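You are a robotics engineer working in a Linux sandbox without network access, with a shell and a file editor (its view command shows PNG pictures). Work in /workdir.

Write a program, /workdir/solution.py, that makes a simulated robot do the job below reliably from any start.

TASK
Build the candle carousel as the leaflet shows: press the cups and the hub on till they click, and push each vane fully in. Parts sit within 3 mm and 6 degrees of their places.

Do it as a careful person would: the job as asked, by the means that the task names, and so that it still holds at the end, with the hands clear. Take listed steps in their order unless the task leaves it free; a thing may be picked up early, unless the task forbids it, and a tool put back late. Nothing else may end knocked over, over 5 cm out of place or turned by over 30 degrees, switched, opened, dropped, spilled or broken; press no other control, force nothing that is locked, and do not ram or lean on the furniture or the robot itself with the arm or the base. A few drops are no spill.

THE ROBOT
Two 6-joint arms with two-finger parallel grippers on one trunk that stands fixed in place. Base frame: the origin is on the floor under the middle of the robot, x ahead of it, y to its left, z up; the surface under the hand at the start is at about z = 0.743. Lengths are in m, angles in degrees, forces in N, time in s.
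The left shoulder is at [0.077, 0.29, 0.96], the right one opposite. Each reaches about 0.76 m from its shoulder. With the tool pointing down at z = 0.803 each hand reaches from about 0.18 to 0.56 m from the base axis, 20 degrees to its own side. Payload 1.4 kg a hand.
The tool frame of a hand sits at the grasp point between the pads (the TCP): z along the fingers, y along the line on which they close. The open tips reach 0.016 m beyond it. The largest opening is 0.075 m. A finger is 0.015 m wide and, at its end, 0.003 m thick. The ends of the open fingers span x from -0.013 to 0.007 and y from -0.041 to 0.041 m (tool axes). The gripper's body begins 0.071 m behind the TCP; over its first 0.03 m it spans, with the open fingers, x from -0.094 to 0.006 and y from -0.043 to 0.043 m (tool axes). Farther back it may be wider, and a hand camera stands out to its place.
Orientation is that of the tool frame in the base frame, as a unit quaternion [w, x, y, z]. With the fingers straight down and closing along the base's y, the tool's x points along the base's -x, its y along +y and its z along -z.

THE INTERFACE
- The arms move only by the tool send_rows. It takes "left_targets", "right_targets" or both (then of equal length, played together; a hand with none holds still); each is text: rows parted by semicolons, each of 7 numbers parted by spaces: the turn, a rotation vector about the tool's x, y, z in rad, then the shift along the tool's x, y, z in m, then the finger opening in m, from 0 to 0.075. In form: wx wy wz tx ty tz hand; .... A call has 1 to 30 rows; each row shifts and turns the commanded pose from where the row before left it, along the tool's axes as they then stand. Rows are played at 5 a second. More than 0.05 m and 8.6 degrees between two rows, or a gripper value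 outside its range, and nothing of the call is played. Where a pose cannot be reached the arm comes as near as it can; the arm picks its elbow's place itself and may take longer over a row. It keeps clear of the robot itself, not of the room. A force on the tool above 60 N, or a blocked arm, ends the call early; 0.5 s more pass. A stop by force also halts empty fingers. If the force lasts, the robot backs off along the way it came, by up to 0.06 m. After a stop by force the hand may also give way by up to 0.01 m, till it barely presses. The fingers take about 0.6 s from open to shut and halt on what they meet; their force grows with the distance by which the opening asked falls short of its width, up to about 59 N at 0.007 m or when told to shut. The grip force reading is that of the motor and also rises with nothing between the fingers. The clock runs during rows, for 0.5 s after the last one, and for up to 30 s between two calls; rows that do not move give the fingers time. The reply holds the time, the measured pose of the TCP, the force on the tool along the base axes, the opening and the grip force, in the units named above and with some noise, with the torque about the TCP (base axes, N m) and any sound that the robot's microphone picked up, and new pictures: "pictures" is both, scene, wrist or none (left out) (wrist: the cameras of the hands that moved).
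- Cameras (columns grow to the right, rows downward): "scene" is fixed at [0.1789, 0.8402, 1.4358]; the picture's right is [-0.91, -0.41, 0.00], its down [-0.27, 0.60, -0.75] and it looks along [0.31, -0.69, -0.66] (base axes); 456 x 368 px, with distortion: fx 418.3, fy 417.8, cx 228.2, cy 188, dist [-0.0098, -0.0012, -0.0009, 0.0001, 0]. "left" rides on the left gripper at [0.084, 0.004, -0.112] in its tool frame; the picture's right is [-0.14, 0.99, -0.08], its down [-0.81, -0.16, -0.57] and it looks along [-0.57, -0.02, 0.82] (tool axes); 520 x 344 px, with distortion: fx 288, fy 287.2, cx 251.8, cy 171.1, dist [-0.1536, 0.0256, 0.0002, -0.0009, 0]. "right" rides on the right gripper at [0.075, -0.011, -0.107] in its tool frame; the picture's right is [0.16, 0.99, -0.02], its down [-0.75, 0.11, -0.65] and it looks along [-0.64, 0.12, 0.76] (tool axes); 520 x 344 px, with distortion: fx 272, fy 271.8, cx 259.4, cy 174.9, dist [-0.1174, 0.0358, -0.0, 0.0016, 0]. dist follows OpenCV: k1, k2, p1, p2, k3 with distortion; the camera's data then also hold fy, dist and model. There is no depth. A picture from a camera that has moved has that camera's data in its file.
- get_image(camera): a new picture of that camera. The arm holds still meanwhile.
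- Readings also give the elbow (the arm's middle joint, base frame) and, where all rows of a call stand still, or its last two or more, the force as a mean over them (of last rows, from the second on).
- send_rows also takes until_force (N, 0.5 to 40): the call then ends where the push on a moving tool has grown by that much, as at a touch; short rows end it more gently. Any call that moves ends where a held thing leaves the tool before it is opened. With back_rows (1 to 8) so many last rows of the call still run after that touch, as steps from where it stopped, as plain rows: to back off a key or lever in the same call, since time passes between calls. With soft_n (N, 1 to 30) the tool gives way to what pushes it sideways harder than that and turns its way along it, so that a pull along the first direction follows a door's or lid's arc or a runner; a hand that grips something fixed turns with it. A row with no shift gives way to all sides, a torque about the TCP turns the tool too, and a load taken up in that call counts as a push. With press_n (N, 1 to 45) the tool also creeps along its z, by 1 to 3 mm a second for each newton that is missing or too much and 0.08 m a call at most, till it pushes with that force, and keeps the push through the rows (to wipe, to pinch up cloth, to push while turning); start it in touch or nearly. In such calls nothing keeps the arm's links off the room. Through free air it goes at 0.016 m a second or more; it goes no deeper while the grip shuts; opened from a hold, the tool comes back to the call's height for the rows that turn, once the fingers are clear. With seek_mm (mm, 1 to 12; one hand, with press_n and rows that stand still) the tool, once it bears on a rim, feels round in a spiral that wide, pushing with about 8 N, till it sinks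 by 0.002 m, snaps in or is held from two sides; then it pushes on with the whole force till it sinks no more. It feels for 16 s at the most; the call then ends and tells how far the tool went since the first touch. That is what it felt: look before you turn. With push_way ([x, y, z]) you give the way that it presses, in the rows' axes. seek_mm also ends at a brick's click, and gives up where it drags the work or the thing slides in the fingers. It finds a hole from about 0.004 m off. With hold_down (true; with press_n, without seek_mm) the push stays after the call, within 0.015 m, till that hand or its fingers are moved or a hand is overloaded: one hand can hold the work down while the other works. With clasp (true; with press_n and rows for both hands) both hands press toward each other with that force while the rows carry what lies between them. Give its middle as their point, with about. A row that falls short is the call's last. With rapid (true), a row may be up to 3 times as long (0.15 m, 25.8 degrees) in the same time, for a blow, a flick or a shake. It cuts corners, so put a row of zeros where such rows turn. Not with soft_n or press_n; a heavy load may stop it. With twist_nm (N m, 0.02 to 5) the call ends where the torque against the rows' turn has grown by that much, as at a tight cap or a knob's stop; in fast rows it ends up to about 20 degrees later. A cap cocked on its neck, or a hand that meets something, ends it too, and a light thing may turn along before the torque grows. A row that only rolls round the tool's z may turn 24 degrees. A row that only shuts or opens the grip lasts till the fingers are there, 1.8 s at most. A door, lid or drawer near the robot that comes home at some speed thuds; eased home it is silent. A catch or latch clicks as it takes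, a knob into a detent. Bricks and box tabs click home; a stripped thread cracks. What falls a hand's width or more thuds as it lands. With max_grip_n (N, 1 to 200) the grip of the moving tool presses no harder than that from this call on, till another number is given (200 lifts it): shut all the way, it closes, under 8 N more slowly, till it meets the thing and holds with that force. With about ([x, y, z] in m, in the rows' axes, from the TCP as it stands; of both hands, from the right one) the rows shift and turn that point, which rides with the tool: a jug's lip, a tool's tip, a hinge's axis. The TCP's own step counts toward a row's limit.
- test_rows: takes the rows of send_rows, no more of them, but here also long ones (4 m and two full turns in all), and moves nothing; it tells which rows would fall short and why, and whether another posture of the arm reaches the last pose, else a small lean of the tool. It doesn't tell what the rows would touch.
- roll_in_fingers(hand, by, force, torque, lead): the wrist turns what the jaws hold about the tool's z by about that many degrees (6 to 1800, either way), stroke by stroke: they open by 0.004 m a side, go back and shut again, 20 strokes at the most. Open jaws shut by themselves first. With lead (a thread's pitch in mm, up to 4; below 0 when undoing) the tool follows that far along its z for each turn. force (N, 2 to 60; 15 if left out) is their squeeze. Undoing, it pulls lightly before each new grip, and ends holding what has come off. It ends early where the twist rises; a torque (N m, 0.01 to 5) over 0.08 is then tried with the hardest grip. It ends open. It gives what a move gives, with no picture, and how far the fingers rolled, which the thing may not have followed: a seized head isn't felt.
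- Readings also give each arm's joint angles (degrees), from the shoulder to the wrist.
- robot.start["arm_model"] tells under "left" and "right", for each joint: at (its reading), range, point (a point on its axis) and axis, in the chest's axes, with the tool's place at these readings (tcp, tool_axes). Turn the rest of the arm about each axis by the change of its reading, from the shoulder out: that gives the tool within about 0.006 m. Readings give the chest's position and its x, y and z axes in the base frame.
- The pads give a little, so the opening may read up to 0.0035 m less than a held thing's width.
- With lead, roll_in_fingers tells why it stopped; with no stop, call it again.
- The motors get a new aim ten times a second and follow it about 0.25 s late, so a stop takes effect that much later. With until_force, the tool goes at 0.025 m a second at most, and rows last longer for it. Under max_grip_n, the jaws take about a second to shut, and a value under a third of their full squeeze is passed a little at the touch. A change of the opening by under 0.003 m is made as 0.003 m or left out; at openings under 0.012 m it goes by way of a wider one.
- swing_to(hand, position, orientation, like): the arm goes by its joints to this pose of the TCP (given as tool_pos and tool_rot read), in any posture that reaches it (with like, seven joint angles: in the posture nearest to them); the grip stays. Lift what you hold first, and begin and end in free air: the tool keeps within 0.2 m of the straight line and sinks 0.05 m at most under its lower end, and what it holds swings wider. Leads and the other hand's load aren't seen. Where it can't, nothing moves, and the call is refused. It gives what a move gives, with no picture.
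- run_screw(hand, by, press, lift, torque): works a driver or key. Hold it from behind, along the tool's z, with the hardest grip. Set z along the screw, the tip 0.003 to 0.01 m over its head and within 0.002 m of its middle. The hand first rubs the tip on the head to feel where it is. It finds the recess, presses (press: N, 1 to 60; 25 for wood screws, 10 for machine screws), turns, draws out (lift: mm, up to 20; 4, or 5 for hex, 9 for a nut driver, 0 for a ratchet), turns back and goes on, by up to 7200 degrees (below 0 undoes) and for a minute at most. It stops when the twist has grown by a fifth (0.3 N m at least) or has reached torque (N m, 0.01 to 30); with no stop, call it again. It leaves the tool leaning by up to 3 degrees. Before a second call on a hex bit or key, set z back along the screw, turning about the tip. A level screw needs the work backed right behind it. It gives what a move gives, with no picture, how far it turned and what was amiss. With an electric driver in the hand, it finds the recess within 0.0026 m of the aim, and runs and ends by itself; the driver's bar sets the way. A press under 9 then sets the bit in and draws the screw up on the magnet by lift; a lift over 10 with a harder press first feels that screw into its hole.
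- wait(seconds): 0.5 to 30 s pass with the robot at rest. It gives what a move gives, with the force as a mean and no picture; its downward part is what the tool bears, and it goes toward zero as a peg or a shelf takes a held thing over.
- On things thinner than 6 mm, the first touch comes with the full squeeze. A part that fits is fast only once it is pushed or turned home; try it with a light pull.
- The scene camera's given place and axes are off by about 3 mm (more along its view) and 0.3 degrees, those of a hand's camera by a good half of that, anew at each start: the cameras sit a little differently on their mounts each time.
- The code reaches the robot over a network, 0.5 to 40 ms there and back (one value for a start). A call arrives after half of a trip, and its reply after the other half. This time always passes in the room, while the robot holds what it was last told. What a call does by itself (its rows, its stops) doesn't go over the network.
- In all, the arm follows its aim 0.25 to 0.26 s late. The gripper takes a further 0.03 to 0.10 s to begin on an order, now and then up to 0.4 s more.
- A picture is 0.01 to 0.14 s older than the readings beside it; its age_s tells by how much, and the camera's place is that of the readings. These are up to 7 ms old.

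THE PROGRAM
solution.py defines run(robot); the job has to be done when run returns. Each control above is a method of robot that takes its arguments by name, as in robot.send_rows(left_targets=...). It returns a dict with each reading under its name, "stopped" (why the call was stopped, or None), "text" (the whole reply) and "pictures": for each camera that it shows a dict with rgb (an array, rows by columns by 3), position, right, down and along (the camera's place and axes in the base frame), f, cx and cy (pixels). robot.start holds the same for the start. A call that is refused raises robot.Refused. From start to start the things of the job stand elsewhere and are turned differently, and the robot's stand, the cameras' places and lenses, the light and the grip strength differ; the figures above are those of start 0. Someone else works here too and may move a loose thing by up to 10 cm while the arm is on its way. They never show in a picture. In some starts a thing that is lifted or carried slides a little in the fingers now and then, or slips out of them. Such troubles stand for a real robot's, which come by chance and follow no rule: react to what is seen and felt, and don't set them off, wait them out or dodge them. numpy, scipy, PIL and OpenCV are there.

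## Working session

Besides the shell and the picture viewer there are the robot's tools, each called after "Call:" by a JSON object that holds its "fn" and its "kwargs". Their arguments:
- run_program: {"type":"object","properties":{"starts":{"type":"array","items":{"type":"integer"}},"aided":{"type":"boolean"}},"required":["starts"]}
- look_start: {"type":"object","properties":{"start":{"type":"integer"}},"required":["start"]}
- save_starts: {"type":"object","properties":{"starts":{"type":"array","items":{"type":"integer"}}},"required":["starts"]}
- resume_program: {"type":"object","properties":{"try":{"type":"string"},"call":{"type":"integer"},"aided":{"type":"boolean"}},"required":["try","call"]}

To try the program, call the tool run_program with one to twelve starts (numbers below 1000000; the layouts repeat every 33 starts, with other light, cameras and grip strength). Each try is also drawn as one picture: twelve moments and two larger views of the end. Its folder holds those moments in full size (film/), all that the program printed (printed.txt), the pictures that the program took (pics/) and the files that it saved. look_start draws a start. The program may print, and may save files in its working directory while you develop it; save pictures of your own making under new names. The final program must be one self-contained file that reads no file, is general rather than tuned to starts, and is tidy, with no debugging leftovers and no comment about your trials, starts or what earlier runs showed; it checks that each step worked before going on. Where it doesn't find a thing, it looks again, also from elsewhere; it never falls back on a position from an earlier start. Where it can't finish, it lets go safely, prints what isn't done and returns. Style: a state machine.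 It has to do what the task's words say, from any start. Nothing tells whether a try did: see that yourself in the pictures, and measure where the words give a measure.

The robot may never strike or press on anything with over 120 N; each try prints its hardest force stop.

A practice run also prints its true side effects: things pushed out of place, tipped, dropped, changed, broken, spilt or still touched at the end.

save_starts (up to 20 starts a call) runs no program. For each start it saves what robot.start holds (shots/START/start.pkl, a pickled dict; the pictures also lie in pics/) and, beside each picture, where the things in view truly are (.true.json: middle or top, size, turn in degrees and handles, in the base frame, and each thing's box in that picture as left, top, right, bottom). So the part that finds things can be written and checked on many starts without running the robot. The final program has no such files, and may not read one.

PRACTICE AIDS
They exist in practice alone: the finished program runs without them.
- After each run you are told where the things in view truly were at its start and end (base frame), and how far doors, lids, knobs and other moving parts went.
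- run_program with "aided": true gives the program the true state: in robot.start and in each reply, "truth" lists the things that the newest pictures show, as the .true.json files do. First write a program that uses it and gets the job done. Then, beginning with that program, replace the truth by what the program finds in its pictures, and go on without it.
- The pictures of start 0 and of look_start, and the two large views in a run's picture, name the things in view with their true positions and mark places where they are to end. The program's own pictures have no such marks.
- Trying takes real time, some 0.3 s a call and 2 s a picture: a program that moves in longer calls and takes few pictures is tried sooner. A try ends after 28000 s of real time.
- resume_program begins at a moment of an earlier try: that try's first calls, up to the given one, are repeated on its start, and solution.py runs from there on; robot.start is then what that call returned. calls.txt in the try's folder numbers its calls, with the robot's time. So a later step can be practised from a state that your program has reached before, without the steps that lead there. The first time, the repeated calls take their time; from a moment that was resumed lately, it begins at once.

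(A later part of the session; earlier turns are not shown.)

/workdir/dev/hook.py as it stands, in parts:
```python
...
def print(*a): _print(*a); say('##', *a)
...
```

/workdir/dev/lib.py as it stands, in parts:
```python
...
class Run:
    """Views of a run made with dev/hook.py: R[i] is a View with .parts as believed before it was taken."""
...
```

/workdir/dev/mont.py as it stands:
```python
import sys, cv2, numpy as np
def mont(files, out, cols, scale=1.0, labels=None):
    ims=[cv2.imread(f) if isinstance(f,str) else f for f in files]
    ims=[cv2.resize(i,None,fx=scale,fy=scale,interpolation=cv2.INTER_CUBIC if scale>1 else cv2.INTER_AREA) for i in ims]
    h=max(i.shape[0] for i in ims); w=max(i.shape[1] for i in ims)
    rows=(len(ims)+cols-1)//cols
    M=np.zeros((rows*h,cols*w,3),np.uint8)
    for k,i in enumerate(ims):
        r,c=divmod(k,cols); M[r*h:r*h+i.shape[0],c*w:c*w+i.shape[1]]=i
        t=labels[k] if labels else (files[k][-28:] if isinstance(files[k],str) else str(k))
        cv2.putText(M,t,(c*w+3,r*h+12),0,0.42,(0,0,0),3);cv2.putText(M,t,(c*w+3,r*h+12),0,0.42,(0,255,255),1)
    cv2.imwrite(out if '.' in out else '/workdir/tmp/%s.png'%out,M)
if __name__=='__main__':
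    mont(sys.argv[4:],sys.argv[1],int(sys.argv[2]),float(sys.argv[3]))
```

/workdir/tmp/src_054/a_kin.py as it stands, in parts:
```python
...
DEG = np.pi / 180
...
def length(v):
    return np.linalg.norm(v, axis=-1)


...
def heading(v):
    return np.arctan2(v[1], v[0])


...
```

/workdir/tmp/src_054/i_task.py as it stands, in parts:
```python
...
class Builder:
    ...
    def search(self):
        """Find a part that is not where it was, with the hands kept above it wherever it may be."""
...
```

View /workdir/tmp/a.png

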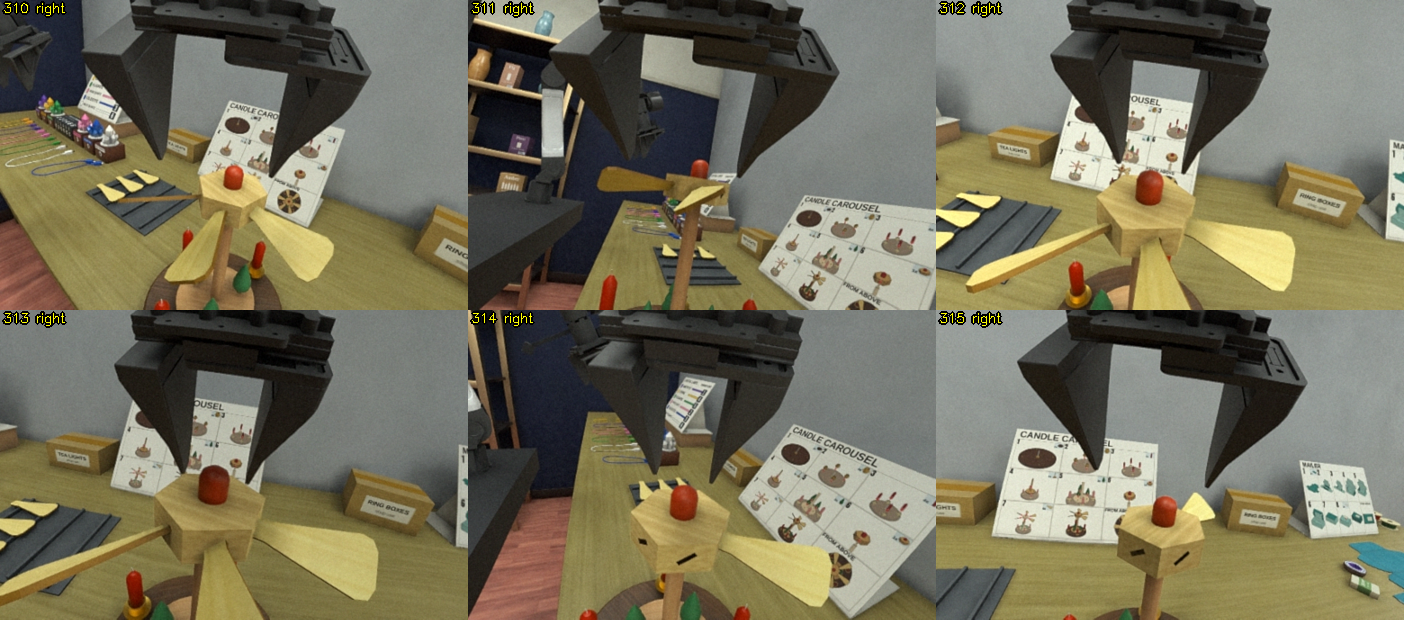

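```bash
cd /workdir/dev && cat > tt.py <<'E'
from lib import *
import re
def tv(R,i):
    k=R.S['scale']; c=None; best=[]
    for j in range(i-20,i+1):
        T=R.meta[j]['truth']; T=T.get('things') if isinstance(T,dict) else T
        for t in T or []:
            if 'spindle' in t['name']: c=np.array(t['centre'])*1000
        V=[np.array(t['centre'])*1000 for t in T if 'vane' in t['name'] and t['centre'][2]>0.9]
        if j>=i-1 and len(V)>=len(best): best=V
    return ' '.join('%.0f:%.1f'%(heading(v)/DEG,length(v[:2])-65.6*k) for v in sorted([v-c for v in best],key=heading))
for run in sys.argv[1:]:
    R=Run(run); L=open(R.dir+'/dev.txt').read().split('\nchoose '); print(run,'k %.3f'%R.S['scale'])
    for b in L:
        m=re.match(r't\d+ c(\d+) JOB slide (\w+) hub.*turn (\S+) pitch (\S+)',b); v=re.findall(r'fit confirm \[(\d+), (\d+)\]',b)
        if m and len(v)>1: print('  ',m.group(1),m.group(2)[0],m.group(3),'p'+m.group(4),re.search(r'width (\S+ of \S+)',b).group(1),'|',tv(R,int(v[0][1])),'->',tv(R,int(v[1][1])),'THUD'*('thud' in b))
E
OMP_NUM_THREADS=1 python3 tt.py 053_start107 053_start108 054_start11{1,2,3,4,5,6,7,8}
```

```text
053_start107 k 0.976
   1058 r -30 p29 20.9 of 21.5 | -170:0.9 129:1.4 -> 100:2.1 160:0.8 
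   1149 r -60 p29 20.9 of 21.5 | -139:0.5 100:4.0 160:0.8 -> 42:4.6 101:1.3 161:0.5 
   1246 r -60 p29 20.9 of 21.5 | -139:1.2 41:6.1 101:1.1 161:0.5 -> -19:6.8 41:1.2 101:1.1 161:1.4 
   1343 r -60 p29 21.1 of 21.5 | -138:0.4 -18:6.5 42:1.8 101:1.3 161:4.6 -> -76:6.1 -16:1.5 44:2.5 103:5.8 163:0.8 
053_start108 k 0.948
   1275 r 75 p29 20.3 of 20.9 | -127:5.0 -66:2.3 113:1.0 174:0.2 -> -172:1.5 -113:1.9 -53:5.0 7:1.3 
   1372 r 75 p29 20.3 of 20.9 | -175:1.1 -114:1.4 -55:7.5 5:3.1 125:0.3 -> -161:1.4 -101:2.0 -41:1.0 19:6.8 79:2.9 
054_start111 k 0.977
   1392 r -15 p29 21.0 of 21.5 | -174:1.3 -114:2.6 126:1.7 -> -128:2.1 112:1.8 172:1.5 
   1566 r 75 p37 21.2 of 21.5 | -128:2.9 -67:0.9 112:1.8 172:1.5 -> -175:1.2 -114:1.7 -55:3.3 5:1.2 
   1761 r 90 p37 21.2 of 21.5 | -175:1.2 -114:1.7 -55:3.3 6:1.3 126:1.1 -> -147:1.7 -87:2.0 -27:2.1 33:3.9 93:2.0 
054_start112 k 0.974
   1236 r 30 p29 21.0 of 21.4 | -126:1.3 -65:1.0 174:3.5 -> -159:4.8 -99:0.9 -39:0.8 
   1356 l 60 p29 21.3 of 21.4 | -160:5.4 -99:0.9 -39:0.8 141:0.8 -> -170:2.2 -110:5.4 -50:1.4 10:1.1 
   1410 r 30 p30 21.1 of 21.4 | -170:2.2 -110:5.4 -50:1.4 10:1.1 -> -141:1.5 -81:6.0 -21:1.3 39:2.2 
   1524 l 45 p29 20.9 of 21.4 | -141:0.8 -81:6.0 -21:1.3 39:2.2 159:1.3 -> -155:1.0 -95:1.4 -35:7.1 24:1.9 84:1.5 
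054_start113 k 1.010
   1342 r 45 p29 21.6 of 22.2 | -143:2.4 -84:1.1 157:1.0 -> -158:1.5 -99:3.6 -39:0.6 
   1458 r 75 p30 21.9 of 22.2 | -163:0.8 -103:6.5 -43:0.3 138:1.0 -> -147:0.3 -87:0.8 -28:8.5 32:1.2 
   1589 r 60 p29 21.6 of 22.2 | -147:0.3 -87:1.8 -27:1.3 33:0.3 153:0.9 -> -147:2.6 -88:0.8 -28:0.9 32:2.0 92:0.8 
054_start114 k 1.047
   980 r 15 p29 22.8 of 23.0 | -163:1.6 -> -147:1.5 
   1088 r 45 p29 22.3 of 23.0 | -147:4.3 153:4.2 -> -102:7.0 THUD
   1340 r 60 p29 22.3 of 23.0 | -165:3.9 -105:5.8 136:7.0 -> -44:7.7 THUD
   1720 r 60 p29 22.8 of 23.0 | -167:9.2 -107:4.7 -47:6.3 133:7.0 -> -167:8.2 13:8.2 THUD
   1836 r 90 p29 22.6 of 23.0 | -170:8.6 11:8.8 131:3.7 -> -79:8.8 100:9.6 THUD
   2006 r -52 p29 22.6 of 23.0 | -132:4.3 -72:6.0 108:6.0 -> -124:7.6 56:8.4 THUD
   2114 r -60 p37 22.8 of 23.0 | -124:7.6 56:8.4 -> -4:8.6 176:8.5 
   2261 r 90 p38 22.6 of 23.0 | -124:4.0 -4:8.5 176:8.6 -> -94:9.6 86:9.6 THUD
054_start115 k 1.048
   1246 r -30 p29 22.7 of 23.0 | -155:0.6 144:0.7 -> 114:0.2 174:2.6 
   1321 r -75 p29 22.5 of 23.0 | -127:1.3 114:0.2 174:3.7 -> 38:1.1 98:8.1 158:1.3 
   1444 r -60 p29 22.7 of 23.0 | -143:1.3 38:1.1 98:1.0 157:1.7 -> -21:0.9 39:4.5 98:1.0 159:0.9 
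054_start116 k 0.951
   1176 r 60 p29 20.8 of 20.9 | -170:3.7 -109:1.2 130:1.5 -> -170:1.6 -111:5.0 -51:0.9 
   1263 r 75 p30 20.8 of 20.9 | -172:1.2 -112:4.5 -51:1.6 128:1.0 -> -157:1.7 -97:2.1 -37:5.4 23:1.7 
   1413 l 60 p29 20.5 of 20.9 | -161:1.2 -100:1.6 -40:7.1 19:2.1 139:0.7 -> -160:1.5 -101:1.7 -41:1.4 19:6.6 79:1.7 
054_start117 k 1.070
   1126 r -30 p29 23.1 of 23.5 | -155:0.5 144:0.0 -> 118:1.4 178:0.9 
   1202 r -75 p37 23.1 of 23.5 | -121:1.2 118:1.4 178:0.9 -> 48:0.7 109:0.7 169:4.2 
   1331 r -60 p29 23.0 of 23.5 | -130:0.8 51:0.9 110:1.3 169:6.1 -> -11:1.0 50:0.1 110:6.4 170:0.9 
   1475 r -60 p37 23.3 of 23.5 | -129:0.9 -9:0.7 52:1.1 111:7.1 170:1.8 -> -68:1.1 -8:0.5 52:6.8 112:1.1 173:1.4 
054_start118 k 0.948
   1029 r 15 p29 20.5 of 20.9 | -123:0.8 176:1.0 -> -169:-0.0 -108:1.1 
   1126 r 75 p29 20.2 of 20.9 | -170:0.8 -110:3.6 131:1.0 -> -154:-0.0 -94:1.0 -33:4.9 
   1226 r 45 p29 20.7 of 20.9 | -153:1.8 -94:1.9 -34:6.3 147:0.8 -> -170:0.8 -110:0.4 -49:1.6 11:7.1 
   1318 r -90 p29 20.5 of 20.9 | -169:2.9 -109:1.4 -50:1.7 10:6.9 131:1.0 -> -136:1.5 -77:6.7 43:0.8 103:3.6 164:1.4 
   1355 r -67 p29 20.7 of 20.9 | -136:1.5 -76:1.6 43:0.8 103:3.6 164:1.4 -> -142:2.6 -23:1.9 38:3.4 97:1.3 158:1.5 
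```

```bash
cd /workdir/dev && sed -n 603,636p ../runs/054_start114/dev.txt | grep -v "check_hold\|confirm" | cut -c1-150 | tail -14; cat > tv2.py <<'E'
from lib import *
R=Run(sys.argv[1])
for i in range(int(sys.argv[2]),int(sys.argv[3]),int(sys.argv[4]) if len(sys.argv)>4 else 1):
    T=R.meta[i]['truth']; T=T.get('things') if isinstance(T,dict) else T
    print(i,*['%s %s %s %s;'%(t['name'][-4:],(np.array(t['centre'])*1000).round(1),(np.array(t['size'])*1000).round(0),{k:v for k,v in t.items() if 'tilt' in k or 'turn' in k or 'yaw' in k}) for t in T if t['centre'][2]>0.86])
print(T[0])
E
python3 tv2.py 054_start114 $(sed -n 634p ../runs/054_start114/dev.txt | grep -o "\[[0-9]*" | head -1 | tr -d '[' | awk '{print $1-4, $1+4,2}') | cut -c1-420
```

```text
    seen rel [34.2 -1.2  1.6] [-0.4 -0.  -0.4]
      fit measure [231, 232] hub 0.87 [ 0.2 -0.1 -0.1] [-0.   0.  -0.2] vane 0.53 [-0.2 -0.4  0.1] [-0.3  0.1 -0.1]
    seen rel [26.7 -0.  -0.5] [-0.   0.2 -0. ]
  align t1313 c1035 rel [24.5  0.2 -0.2] [-0.   0.2 -0.1]
      fit measure [233, 234] hub 0.81 [ 0.1 -0.9 -0.2] [-0.  -0.   0.2] vane 0.51 [-0.2 -0.3 -0.5] [ 0.4  0.3 -0.5]
    seen rel [14.3  0.3 -0.7] [-0.2 -0.4 -0.4]
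  insert t1317 c1040 rel [14.3  0.3 -0.7] [-0.2 -0.4 -0.4]
      fit measure [235, 236] hub 0.78 [ 2.7 -2.4  0.5] [-0.   0.   0.7] vane 0.53 [-0.2 -0.1  0.2] [-0.1 -0.3 -0.2]
    seen rel [ 2.3  0.3 -0.9] [-0.4 -0.8 -0.8]
  slide_in t1322 c1046 rel [ 2.6 -0.5  0.5] [-0.1  0.   0.3]
  release t1326 c1048 
      fit measure [237, 238] hub 0.84 [-2.4  3.7  1. ] [-0. -0. -0.] vane 0.57 [-4.  -0.5 -3.6] [-1.4 -1.  -2.2]
    seen rel [ 2.1  0.5 -5.8] [ 0.7  0.  -2.3]
## A vane is fitted.
233 ndle [ 402. -119.  878.] [127. 127. 215.] {'yaw': -109.0, 'tilt': 0}; vane [329. -81. 984.] [105.  46.   4.] {'yaw': 152.0, 'tilt': 35}; vane [ 342. -157.  983.] [105.  46.   4.] {'yaw': -148.0, 'tilt': 35};
235 ndle [ 403. -120.  878.] [127. 127. 215.] {'yaw': -108.0, 'tilt': 1}; vane [342. -90. 985.] [105.  46.   4.] {'yaw': 153.0, 'tilt': 35}; vane [ 344. -161.  983.] [105.  46.   4.] {'yaw': -147.0, 'tilt': 34};
237 ndle [ 402. -119.  878.] [127. 127. 215.] {'yaw': -108.0, 'tilt': 0}; vane [337. -86. 982.] [105.  46.   4.] {'yaw': 153.0, 'tilt': 35}; vane [ 341. -159.  982.] [105.  46.   4.] {'yaw': -147.0, 'tilt': 35};
239 ndle [ 402. -119.  878.] [127. 127. 215.] {'yaw': -108.0, 'tilt': 0}; vane [337. -86. 982.] [105.  46.   4.] {'yaw': 153.0, 'tilt': 35}; vane [ 341. -159.  982.] [105.  46.   4.] {'yaw': -147.0, 'tilt': 35};
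{'name': 'carousel foot', 'centre': [0.402, -0.119, 0.784], 'size': [0.235, 0.235, 0.078], 'yaw': -62.0, 'tilt': 0, 'foot_top_z': [0.745, 0.823]}
```

```bash
cd /workdir && wc -l src/*.py && ls runs | tail -20
```

```text
   240 src/a_kin.py
   167 src/b_view.py
   314 src/c_parts.py
   215 src/d_arm.py
   124 src/e_plan.py
   194 src/f_find.py
   227 src/g_bench.py
   374 src/h_jobs.py
   483 src/i_task.py
  2338 total
048_start105
048_start106
048_start99
049_start106
050_start106
051_start106
052_start101
052_start106
053_start107
053_start108
053_start109
053_start110
054_start111
054_start112
054_start113
054_start114
054_start115
054_start116
054_start117
054_start118
```

```bash
cd /workdir && cat src/i_task.py | head -520
```

```text
# ---------------------------------------------------------------------------
# The state machine. Each state is a method that returns the next state.
# ---------------------------------------------------------------------------

PATIENCE = 10
MOST_JOBS = 110
MOST_TOURS = 4
MOST_AUDITS = 3
LIGHT_PUSH = 1.5


class Builder:
    def __init__(self, robot):
        self.bench = Bench(robot)
        self.planner = Planner(self.bench)
        self.job, self.arm, self.part = None, None, None
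        self.seat, self.spin, self.watched, self.caught = None, None, [], False
        self.setbacks, self.jobs, self.misses, self.tours, self.audits = 0, 0, 0, 0, 0
        self.slack, self.proud = [], []

    def run(self):
        state = self.survey
        while state:
            try:
                state = state()
            except Setback as setback:
                print(f"Setback in '{state.__name__}': {setback}")
                self.setbacks += 1
                state = None if state == self.finish else self.recover if self.setbacks < PATIENCE + 3 else self.finish
        undone = [f"{count} x {kind} not fitted" for kind, count in self.bench.undone().items()]
        undone += [f"a {part.kind} is not fully home" for part in self.proud]
        print(f"Not done: {', '.join(undone)}." if undone else "The carousel is built.")

    def go_on(self):
        return self.carry if self.arm and self.arm.held else self.choose

    # Looking and choosing

    def survey(self):
        bench = self.bench
        self.tours += 1
        if self.tours > MOST_TOURS:
            self.setbacks, bench.unseen_height = max(self.setbacks, PATIENCE), 0.0
            return self.go_on()
        overview = Overview(bench.tour(8 * DEG * (self.tours > 1)))
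        if bench.foot:
            bench.find_foot(overview)
        else:
            bench.get_bearings(overview)
        if not bench.foot or bench.foot in bench.astray():
            return self.survey
        for kind, fitting in FITTINGS.items():
            while len(bench.all(kind)) < fitting.count and bench.trace(kind, overview):
                pass
        bench.unseen_height = 0.0
        return self.go_on()

    def search(self):
        """Find a part that is not where it was, with the hands kept above it wherever it may be."""
        bench, part, views = self.bench, self.bench.astray()[0], []
        place = np.array([*part.middle()[:2], bench.table])
        bench.unseen_height = np.ptp(np.concatenate([member.skin() for member in part.family()])[:, 2])
        if part is bench.foot:
            self.planner.site = None
        else:
            bench.parts.remove(part)
        for arm in bench.arms:
            bench.rise(arm, max(bench.table + bench.unseen_height + 0.05 - arm.tool[2, 3], 0))
        for arm in bench.nearest_arms(place):
            views += bench.look_around(arm, place, 0.3, (60, 60, 60))
            overview = Overview(views, place[:2] - 0.25, place[:2] + 0.25)
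            bench.miss(part)
            if bench.find_foot(overview) if part is bench.foot else bench.trace(part.kind, overview):
                bench.unseen_height = 0.0
                return self.search if bench.astray() else self.go_on()
        return self.survey

    def choose(self):
        bench = self.bench
        kind = next(iter(bench.undone()), None)
        self.jobs += 1
        if self.jobs > MOST_JOBS or self.setbacks >= PATIENCE:
            return self.finish
        if bench.astray():
            return self.search
        if not kind and not self.slack:
            return self.audit
        self.planner.whim = min(0.3 * self.setbacks, 1.0)
        self.job = self.planner.prod(self.slack) if self.slack else None
        if not self.job and not bench.loose(kind):
            return self.survey if kind else self.finish
        self.job = self.job or self.planner.next_job(kind)
        if not self.job:
            bench.miss(bench.loose(kind)[0])
            raise Setback(f"no way to fit a {kind}")
        self.arm, self.part = self.job.arm, self.job.part
        self.seat, self.misses, self.watched = self.job.goal if self.job.manner == "carry" else None, 0, []
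        return self.prod if self.job.manner == "prod" else self.approach

    # Taking and moving a part

    def approach(self):
        bench, arm, part, grip = self.bench, self.arm, self.part, self.job.grip
        bench.rest(arm.other)
        arm.spread()
        views = bench.look_at(arm, (part.pose @ grip.tool)[:3, 3], distance=0.22) if not part.seat else []
        bench.confirm(part, views, 4)
        arm.opening = grip.opening
        bench.move(arm, part.pose @ grip.tool @ BACK)
        views.append(bench.look(arm))
        bench.confirm(part, views, 3)
        arm.glide(part.pose @ grip.tool @ between(np.eye(4), BACK, 0.4))
        views.append(arm.look())
        bench.confirm(part, views, 2)
        arm.settle(part.pose @ grip.tool)
        return self.rake if self.job.manner == "rake" else self.grasp

    def grasp(self):
        arm, part = self.arm, self.part
        if self.job.grip.sink:
            arm.glide(nudged(part.pose @ self.job.grip.tool, -self.job.grip.sink * EZ), 2 * MM)
        arm.shut(self.job.grip.squeeze)
        if not -5.5 * MM < arm.width - self.job.grip.width < 4 * MM or self.empty():
            self.bench.miss(part)
            raise Setback(f"the fingers closed to {arm.width / MM:.0f} mm, which does not suit the {part.kind}")
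        arm.held, arm.hold = part, inverse(arm.tool) @ part.pose
        return self.lift if self.job.manner == "carry" else self.slide

    def empty(self):
        return self.arm.width < 0.3 * self.job.grip.width

    def slide(self):
        arm = self.arm
        arm.follow(arm.calibration.posture(line(self.part.pose, self.job.goal, 6 * MM) @ inverse(arm.hold))[0])
        arm.settle(self.job.goal @ inverse(arm.hold), 2 * MM, 3)
        return self.release

    def rake(self):
        stroke, end = self.job.goal
        goal = nudged(self.arm.tool, stroke + HOOK_ROOM * unit(stroke))
        self.arm.glide(nudged(goal, 8 * MM * unit(stroke)), 5 * MM)
        self.part.pose = end
        return self.release

    def prod(self):
        """Push vanes home. Any touch shakes the others outward while it lasts, so the touches are few and brief."""
        for prods in self.job.goal:
            self.bench.rest(prods[0].arm.other)
            leads = []
            for arm, vane, start, stroke in prods:
                arm.opening = 0.0
                self.bench.move(arm, start @ BACK)
                arm.settle(start, 2 * MM)
                leads.append(arm.leads(arm.calibration.posture(pose([stroke, stroke, stroke + 15 * MM * vane.seat.outward]) @ start)[0]))
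            prods[0].arm.drive(*leads)
            for arm, vane, _, _ in prods:
                vane.pose = vane.seat.pose
                self.slack.remove(vane)
                self.withdraw(arm)
        return self.choose if self.slack else self.audit

    def lift(self):
        self.arm.glide(nudged(self.arm.tool, 20 * MM * EZ), 6 * MM)
        self.bench.rise(self.arm, 0.07)
        return self.carry

    def check_hold(self, views):
        """See how the part sits in the fingers; it may have slid or turned between the pads."""
        arm, part = self.arm, self.part
        if self.empty():
            raise Setback(f"the {part.kind} has left the fingers")
        trials = []
        for shift, doubt in ((0, 2), (0, 6), (-18, 6), (-36, 6)):
            trial = Part(part.kind, nudged(part.pose, shift * MM * EZ), part.scale)
            ways = freedoms((doubt, 1.5, doubt), (1.5, doubt, 1.5), axes=arm.tool[:3, :3])
            trials.append((0.04 * len(trials) - fit({trial: ways}, views, self.bench.besides(part))[0], trial))
        part.pose = cheapest(trials).pose
        arm.hold = inverse(arm.tool) @ part.pose

    def carry(self):
        bench, arm, part = self.bench, self.arm, self.part
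        self.check_hold([bench.look(arm)])
        bench.rest(arm.other)
        space, grips = bench.space(arm), [self.job.grip._replace(tool=inverse(arm.hold), cost=0)]
        cost, _, self.spin = seating(space, self.seat, grips)
        if cost >= NEVER or self.misses > 3 or self.setbacks >= PATIENCE:
            ways = [(extra, berth, *seating(space, berth, grips)) for extra, berth in self.planner.berths(part, arm, arm)]
            way = cheapest((extra + cost, (berth, spin)) for extra, berth, cost, _, spin in ways)
            if not way:
                raise Setback(f"no place for the {part.kind}")
            self.seat, self.spin = way
            self.setbacks += 1
        else:
            bench.check()
        bench.move(arm, self.over_seat(self.seat.depth + HOVER))
        return self.sight if self.seat.base else self.set_down

    def set_down(self):
        self.check_hold([self.arm.look()])
        self.arm.settle(self.over_seat(10 * MM), 2 * MM)
        self.arm.glide(self.over_seat(-3 * MM), 2 * MM)
        return self.release

    # Fitting it

    def over_seat(self, out):
        """The tool's pose with the part this far out of its seat."""
        return nudged(self.seat.pose @ self.spin, out * self.seat.outward) @ inverse(self.arm.hold)

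    def way_left(self):
        """How far the part is out of its seat. Under a push the arm gives more than its motors tell."""
        return self.seat.way_left(self.part) + GIVE * self.arm.pushing

    def sight(self):
        bench, arm, base = self.bench, self.arm, self.seat.base
        views = [bench.look(arm)]
        bench.check()
        self.caught, arm.claims = False, [arm.calibration.posture(self.over_seat(0))[0]]
        try:
            watching = bench.look_at(arm.other, self.seat.entrance, views + self.watched[-1:], 0.17, 25 * DEG)
        finally:
            arm.claims = []
        self.watched += watching
        views += watching
        self.check_hold(views)
        if base.kind == "hub" or self.part.kind == "fir":
            follow_turn(base, views, bench.besides(base))
        if fit({base: freedoms((3, 3, 2), (0, 0, 2))}, views, bench.besides(base), 1.5 * MM)[0] < 0.3:
            bench.miss(base)
        bench.check()
        return self.align

    def measure(self, base_doubt, doubt):
        """Fit the part and its base to the pictures of both hands. Tells how well the part shows."""
        arm, part, base = self.arm, self.part, self.seat.base
        views = [arm.look()] + ([arm.other.look()] if self.watched else [])
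        ways = {base: freedoms((base_doubt, base_doubt, 1), (0, 0, 0.3 if base.kind == "foot" else base_doubt)),
                part: freedoms([doubt] * 3, [doubt] * 3)}
        scores = fit(ways, views, self.bench.parts + self.bench.arms, 1.5 * MM)
        arm.hold = inverse(arm.tool) @ part.pose if arm.held else arm.hold
        return scores[1]

    def align(self):
        for clearance in (12, 5, 4, 4):
            self.arm.settle(self.over_seat(self.seat.depth + clearance * MM), (0.6 + 0.1 * clearance) * MM, 3)
            expected = self.part.place - self.seat.mouth
            if self.measure(1.5, 1.5) < 0.25:
                raise Setback(f"the {self.part.kind} does not show over its seat")
            if clearance < 10 and length(self.part.place - self.seat.mouth - expected) < 1.2 * MM:
                break
        self.arm.settle(self.over_seat(self.seat.depth + 3 * MM), 0.6 * MM)
        self.arm.sounds = ""
        return self.insert

    def sway(self):
        """How far the part follows when it is drawn from side to side under a light push."""
        aside, places = ring(self.arm.bearing(self.part.place) + 90 * DEG), []
        for shifts in ((3, 6, 8), (5, 2, -1, -4, -6, -8), (0, 0)):
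            self.arm.rub(self.over_seat(self.seat.depth), -LIGHT_PUSH * EZ, np.outer(shifts, aside * MM))
            places.append(self.part.place @ aside)
        return places[0] - places[1]

    def rub(self):
        shifts = strokes(5 * MM, 20, 0) if self.part.kind == "vane" else strokes(8.5 * MM, 50, 0.15)
        self.arm.rub(self.over_seat(self.way_left()), -LIGHT_PUSH * self.seat.outward, shifts @ self.seat.axes)

    def has_caught(self):
        """A cup hardly sinks before it clicks, but its stud keeps it from swaying. The hub gives way to a vane that has not gone in."""
        if self.part.kind == "cup":
            return self.sway() < 9 * MM
        if self.part.kind == "vane":
            self.measure(3, 0.5)
        return self.way_left() < self.seat.depth - 4 * MM

    def insert(self):
        """Bring the part into the mouth of its seat, rubbing it about if it comes to stand on the rim."""
        for rubbing in (False, True):
            if rubbing:
                self.rub()
            self.arm.glide(self.over_seat(max(self.seat.depth - (8 + 3 * rubbing) * MM, -2 * MM * rubbing)), 1.5 * MM)
            self.caught = self.has_caught()
            if self.caught:
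                return self.slide_in if self.part.kind == "vane" else self.lower
        return self.back_out

    def slide_in(self):
        self.arm.glide(self.over_seat(-3 * MM), 2 * MM)
        self.measure(3, 0.5)
        if self.way_left() > 5 * MM:
            self.rub()
            self.measure(3, 0.5)
        if self.way_left() > 10 * MM:
            return self.back_out
        self.arm.glide(self.over_seat(self.way_left() + MM), 1.5 * MM)
        return self.release

    def lower(self):
        arm, part = self.arm, self.part
        part.pose = nudged(part.pose, (self.seat.mouth - part.place) * (1, 1, 0))
        arm.hold = inverse(arm.tool) @ part.pose
        out = self.way_left()
        while out > 0 and self.way_left() < out + 3 * MM:
            out = max(out - 6 * MM, 0)
            arm.glide(self.over_seat(out), 2 * MM)
        return self.press

    def is_home(self):
        if FITTINGS[self.part.kind].clicks:
            return "snap" in self.arm.sounds or "click" in self.arm.sounds
        return self.way_left() < 3.4 * MM

    def work_in(self, force):
        """Push on the part, and rock it if that is not enough. Tells how far it went."""
        arm, before = self.arm, self.way_left()
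        steady = min(force, arm.lasting_push(arm.posture))
        surge = np.interp(range(10), (3, 5, 6, 8), (steady, force, force, steady))
        for forces, rocking in (([steady] * 3, 0), (surge, 0.3 if force > 7 else 0.15), ([steady] * 2, 0)):
            arm.push(self.over_seat(max(self.way_left(), 0)), forces, rocking)
            if self.is_home() and not rocking:
                break
        return before - self.way_left()

    def press(self):
        if FITTINGS[self.part.kind].clicks:
            self.watched = []
            self.bench.rest(self.arm.other)
        for force in (5, 12, 20, 28, 35, 42, 48, 54) if FITTINGS[self.part.kind].clicks else (4, 7, 12, 18):
            while self.work_in(force) > 4 * MM and not self.is_home():
                pass
            if self.is_home():
                self.arm.ease()
                return self.release
        self.arm.ease()
        return self.back_out

    def base_clings(self, rise):
        """Whether a light base has come along with the part that was raised off it."""
        base = self.seat.base
        trial, views = Part(base.kind, base.pose, base.scale), [self.arm.look()]
        for doubt in (0.4 * rise / MM, 1.5):
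            share = fit({trial: freedoms((3, 3, doubt), (doubt / 3, doubt / 3, 1))}, views, self.bench.besides(base))[0]
        return share > 0.4 and (trial.seats[base.seats.index(self.seat)].mouth - self.seat.mouth)[2] > rise / 2

    def back_out(self):
        """Draw the part out for a new try, unless it sits on its pin and only has to be pressed again."""
        arm, seat, clicks = self.arm, self.seat, FITTINGS[self.seat.kind].clicks
        print(f"The {self.part.kind} did not go home; trying again.")
        self.misses += 1
        if clicks and self.caught and (self.is_home() or self.misses % 3 and self.has_caught()):
            return self.press
        if clicks and self.way_left() < seat.depth + 3 * MM:
            start = arm.tool
            arm.glide(nudged(start, (seat.depth + 7 * MM) * EZ), 1.5 * MM)
            self.caught = self.base_clings(arm.tool[2, 3] - start[2, 3])
            if self.caught:
                arm.glide(start, 1.5 * MM)
                return self.lower if self.misses < PATIENCE else self.finish
        self.caught = False
        arm.glide(nudged(arm.tool, (seat.depth + HOVER - self.way_left()) * seat.outward), 2 * MM)
        return self.sight if self.misses < 4 else self.carry

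    def release(self):
        self.let_go(self.arm)
        return self.inspect if self.seat and self.seat.base else self.review

    def let_go(self, arm):
        arm.held = None
        if arm.opening == 0 and arm.width > 2 * MM:
            arm.fingers(arm.width + min(self.job.grip.room + MM, 14 * MM))
        self.withdraw(arm)

    def withdraw(self, arm):
        for share in (1, 0.6, 0.3):
            away = arm.tool @ between(np.eye(4), BACK, share)
            if arm.reaches(away, 0):
                arm.glide(away, 6 * MM)
                return

    # Checking

    def review(self):
        """See where a part has come to stand that was set down, slid or turned."""
        bench, arm, part = self.bench, self.arm, self.part
        if self.seat:
            part.pose, part.shifts = self.seat.pose @ self.spin, part.shifts + 1
        views = [arm.look()]
        arm.spread()
        views += bench.look_at(arm, part.middle(), views, 0.22, 35 * DEG)
        follow_turn(part, views, bench.parts)
        bench.confirm(part, views, 4)
        return self.choose

    def inspect(self):
        """See whether the part has stayed in its seat with the fingers off it."""
        bench, part, seat = self.bench, self.part, self.seat
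        if part.kind != "vane":
            part.pose = seat.pose @ self.spin
        if self.measure(2.5, 2.5) < 0.3 and not FITTINGS[part.kind].clicks:
            bench.confirm(part, bench.look_around(self.arm, part.middle(), 0.2, (50, 35)), 3)
        elif self.way_left() > 4 * MM and part.kind in ("candle", "spindle", "fir"):
            if self.misses < 4:
                return self.regrip
            self.proud.append(part)
        part.seat, seat.part, part.pose = seat, part, seat.pose @ self.spin
        self.setbacks, self.tours, self.audits = 0, 1, 0
        print(f"A {part.kind} is fitted.")
        return self.audit if part.kind == "vane" else self.choose

    def regrip(self):
        arm = self.arm
        arm.settle(self.part.pose @ inverse(arm.hold))
        arm.shut(self.job.grip.squeeze)
        arm.held = self.part
        return self.back_out

    def audit(self):
        """Look the fan over. Its vanes sit loosely, and work on the others shakes them outward, so at the end all are pushed home again."""
        bench, hub = self.bench, self.bench.all("hub")[0]
        views = [view for arm in bench.arms for view in bench.look_around(arm, hub.place - 0.03 * EZ, 0.3, (70, 35))]
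        follow_turn(hub, views, bench.parts)
        for vane in hub.riders():
            if follow_creep(vane, views, bench.parts) < 0.3:
                bench.unseat(vane)
        ways = {vane: freedoms((2, 1, 1), (1, 1, 1), axes=vane.pose[:3, :3]) for vane in hub.riders()}
        fit({hub: freedoms((2, 2, 1.5), (0.5, 0.5, 1)), **ways}, views, bench.parts)
        self.slack = [vane for vane in ways if vane.seat.way_left(vane) > (9 if bench.undone() else 3.8) * MM]
        self.proud = [part for part in self.proud if part.kind != "vane"] + self.slack
        self.audits += 1
        if self.audits > MOST_AUDITS:
            self.slack = []
        elif not bench.undone() and (self.slack or self.audits == 1):
            self.slack = list(ways)
        bench.check()
        return self.choose if bench.undone() or self.slack else self.sign_off

    def sign_off(self):
        """Make sure that nothing has been knocked out of its place under the fan."""
        bench, foot, hub = self.bench, self.bench.foot, self.bench.all("hub")[0]
        views = [view for arm in bench.arms for view in bench.look_around(arm, foot.place + 0.06 * EZ, 0.3, (35, 35))]
        at = hub.pose
        fit({foot: freedoms((8, 8, 1), (0, 0, 4))}, views, bench.besides(foot))
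        follow_turn(hub.seat.base, views, bench.parts)
        hub.pose = at
        for part in bench.all("candle") + bench.all("fir"):
            trial, showing = Part(part.kind, part.pose, part.scale), bench.showing(part, views)
            if showing and fit({trial: freedoms((3, 3, 1), (1, 1, 1))}, showing, bench.besides(part))[0] < 0.3:
                bench.unseat(part)
        bench.check()
        return self.finish

    # Setbacks and the end

    def recover(self):
        bench, arm = self.bench, self.arm
        for each in bench.arms:
            each.relax()
        if arm and arm.held and self.empty():
            bench.miss(arm.held)
            arm.held = None
        if arm and arm.held and self.seat:
            if self.seat.base and length(self.part.place - self.seat.mouth) < self.seat.depth + 15 * MM:
                return self.back_out
            self.misses += 1
            bench.rise(arm, HOVER)
        elif arm:
            self.arm = None
            self.let_go(arm)
        return self.survey if not bench.foot else self.search if bench.astray() else self.go_on()

    def finish(self):
        for arm in self.bench.arms:
            if arm.held:
                arm.relax()
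                self.bench.rise(arm, min(self.bench.table + 7 * MM - arm.held.skin()[:, 2].min(), 0))
                self.let_go(arm)
        for arm in self.bench.arms:
            self.bench.rest(arm)


def run(robot):
    Builder(robot).run()
```

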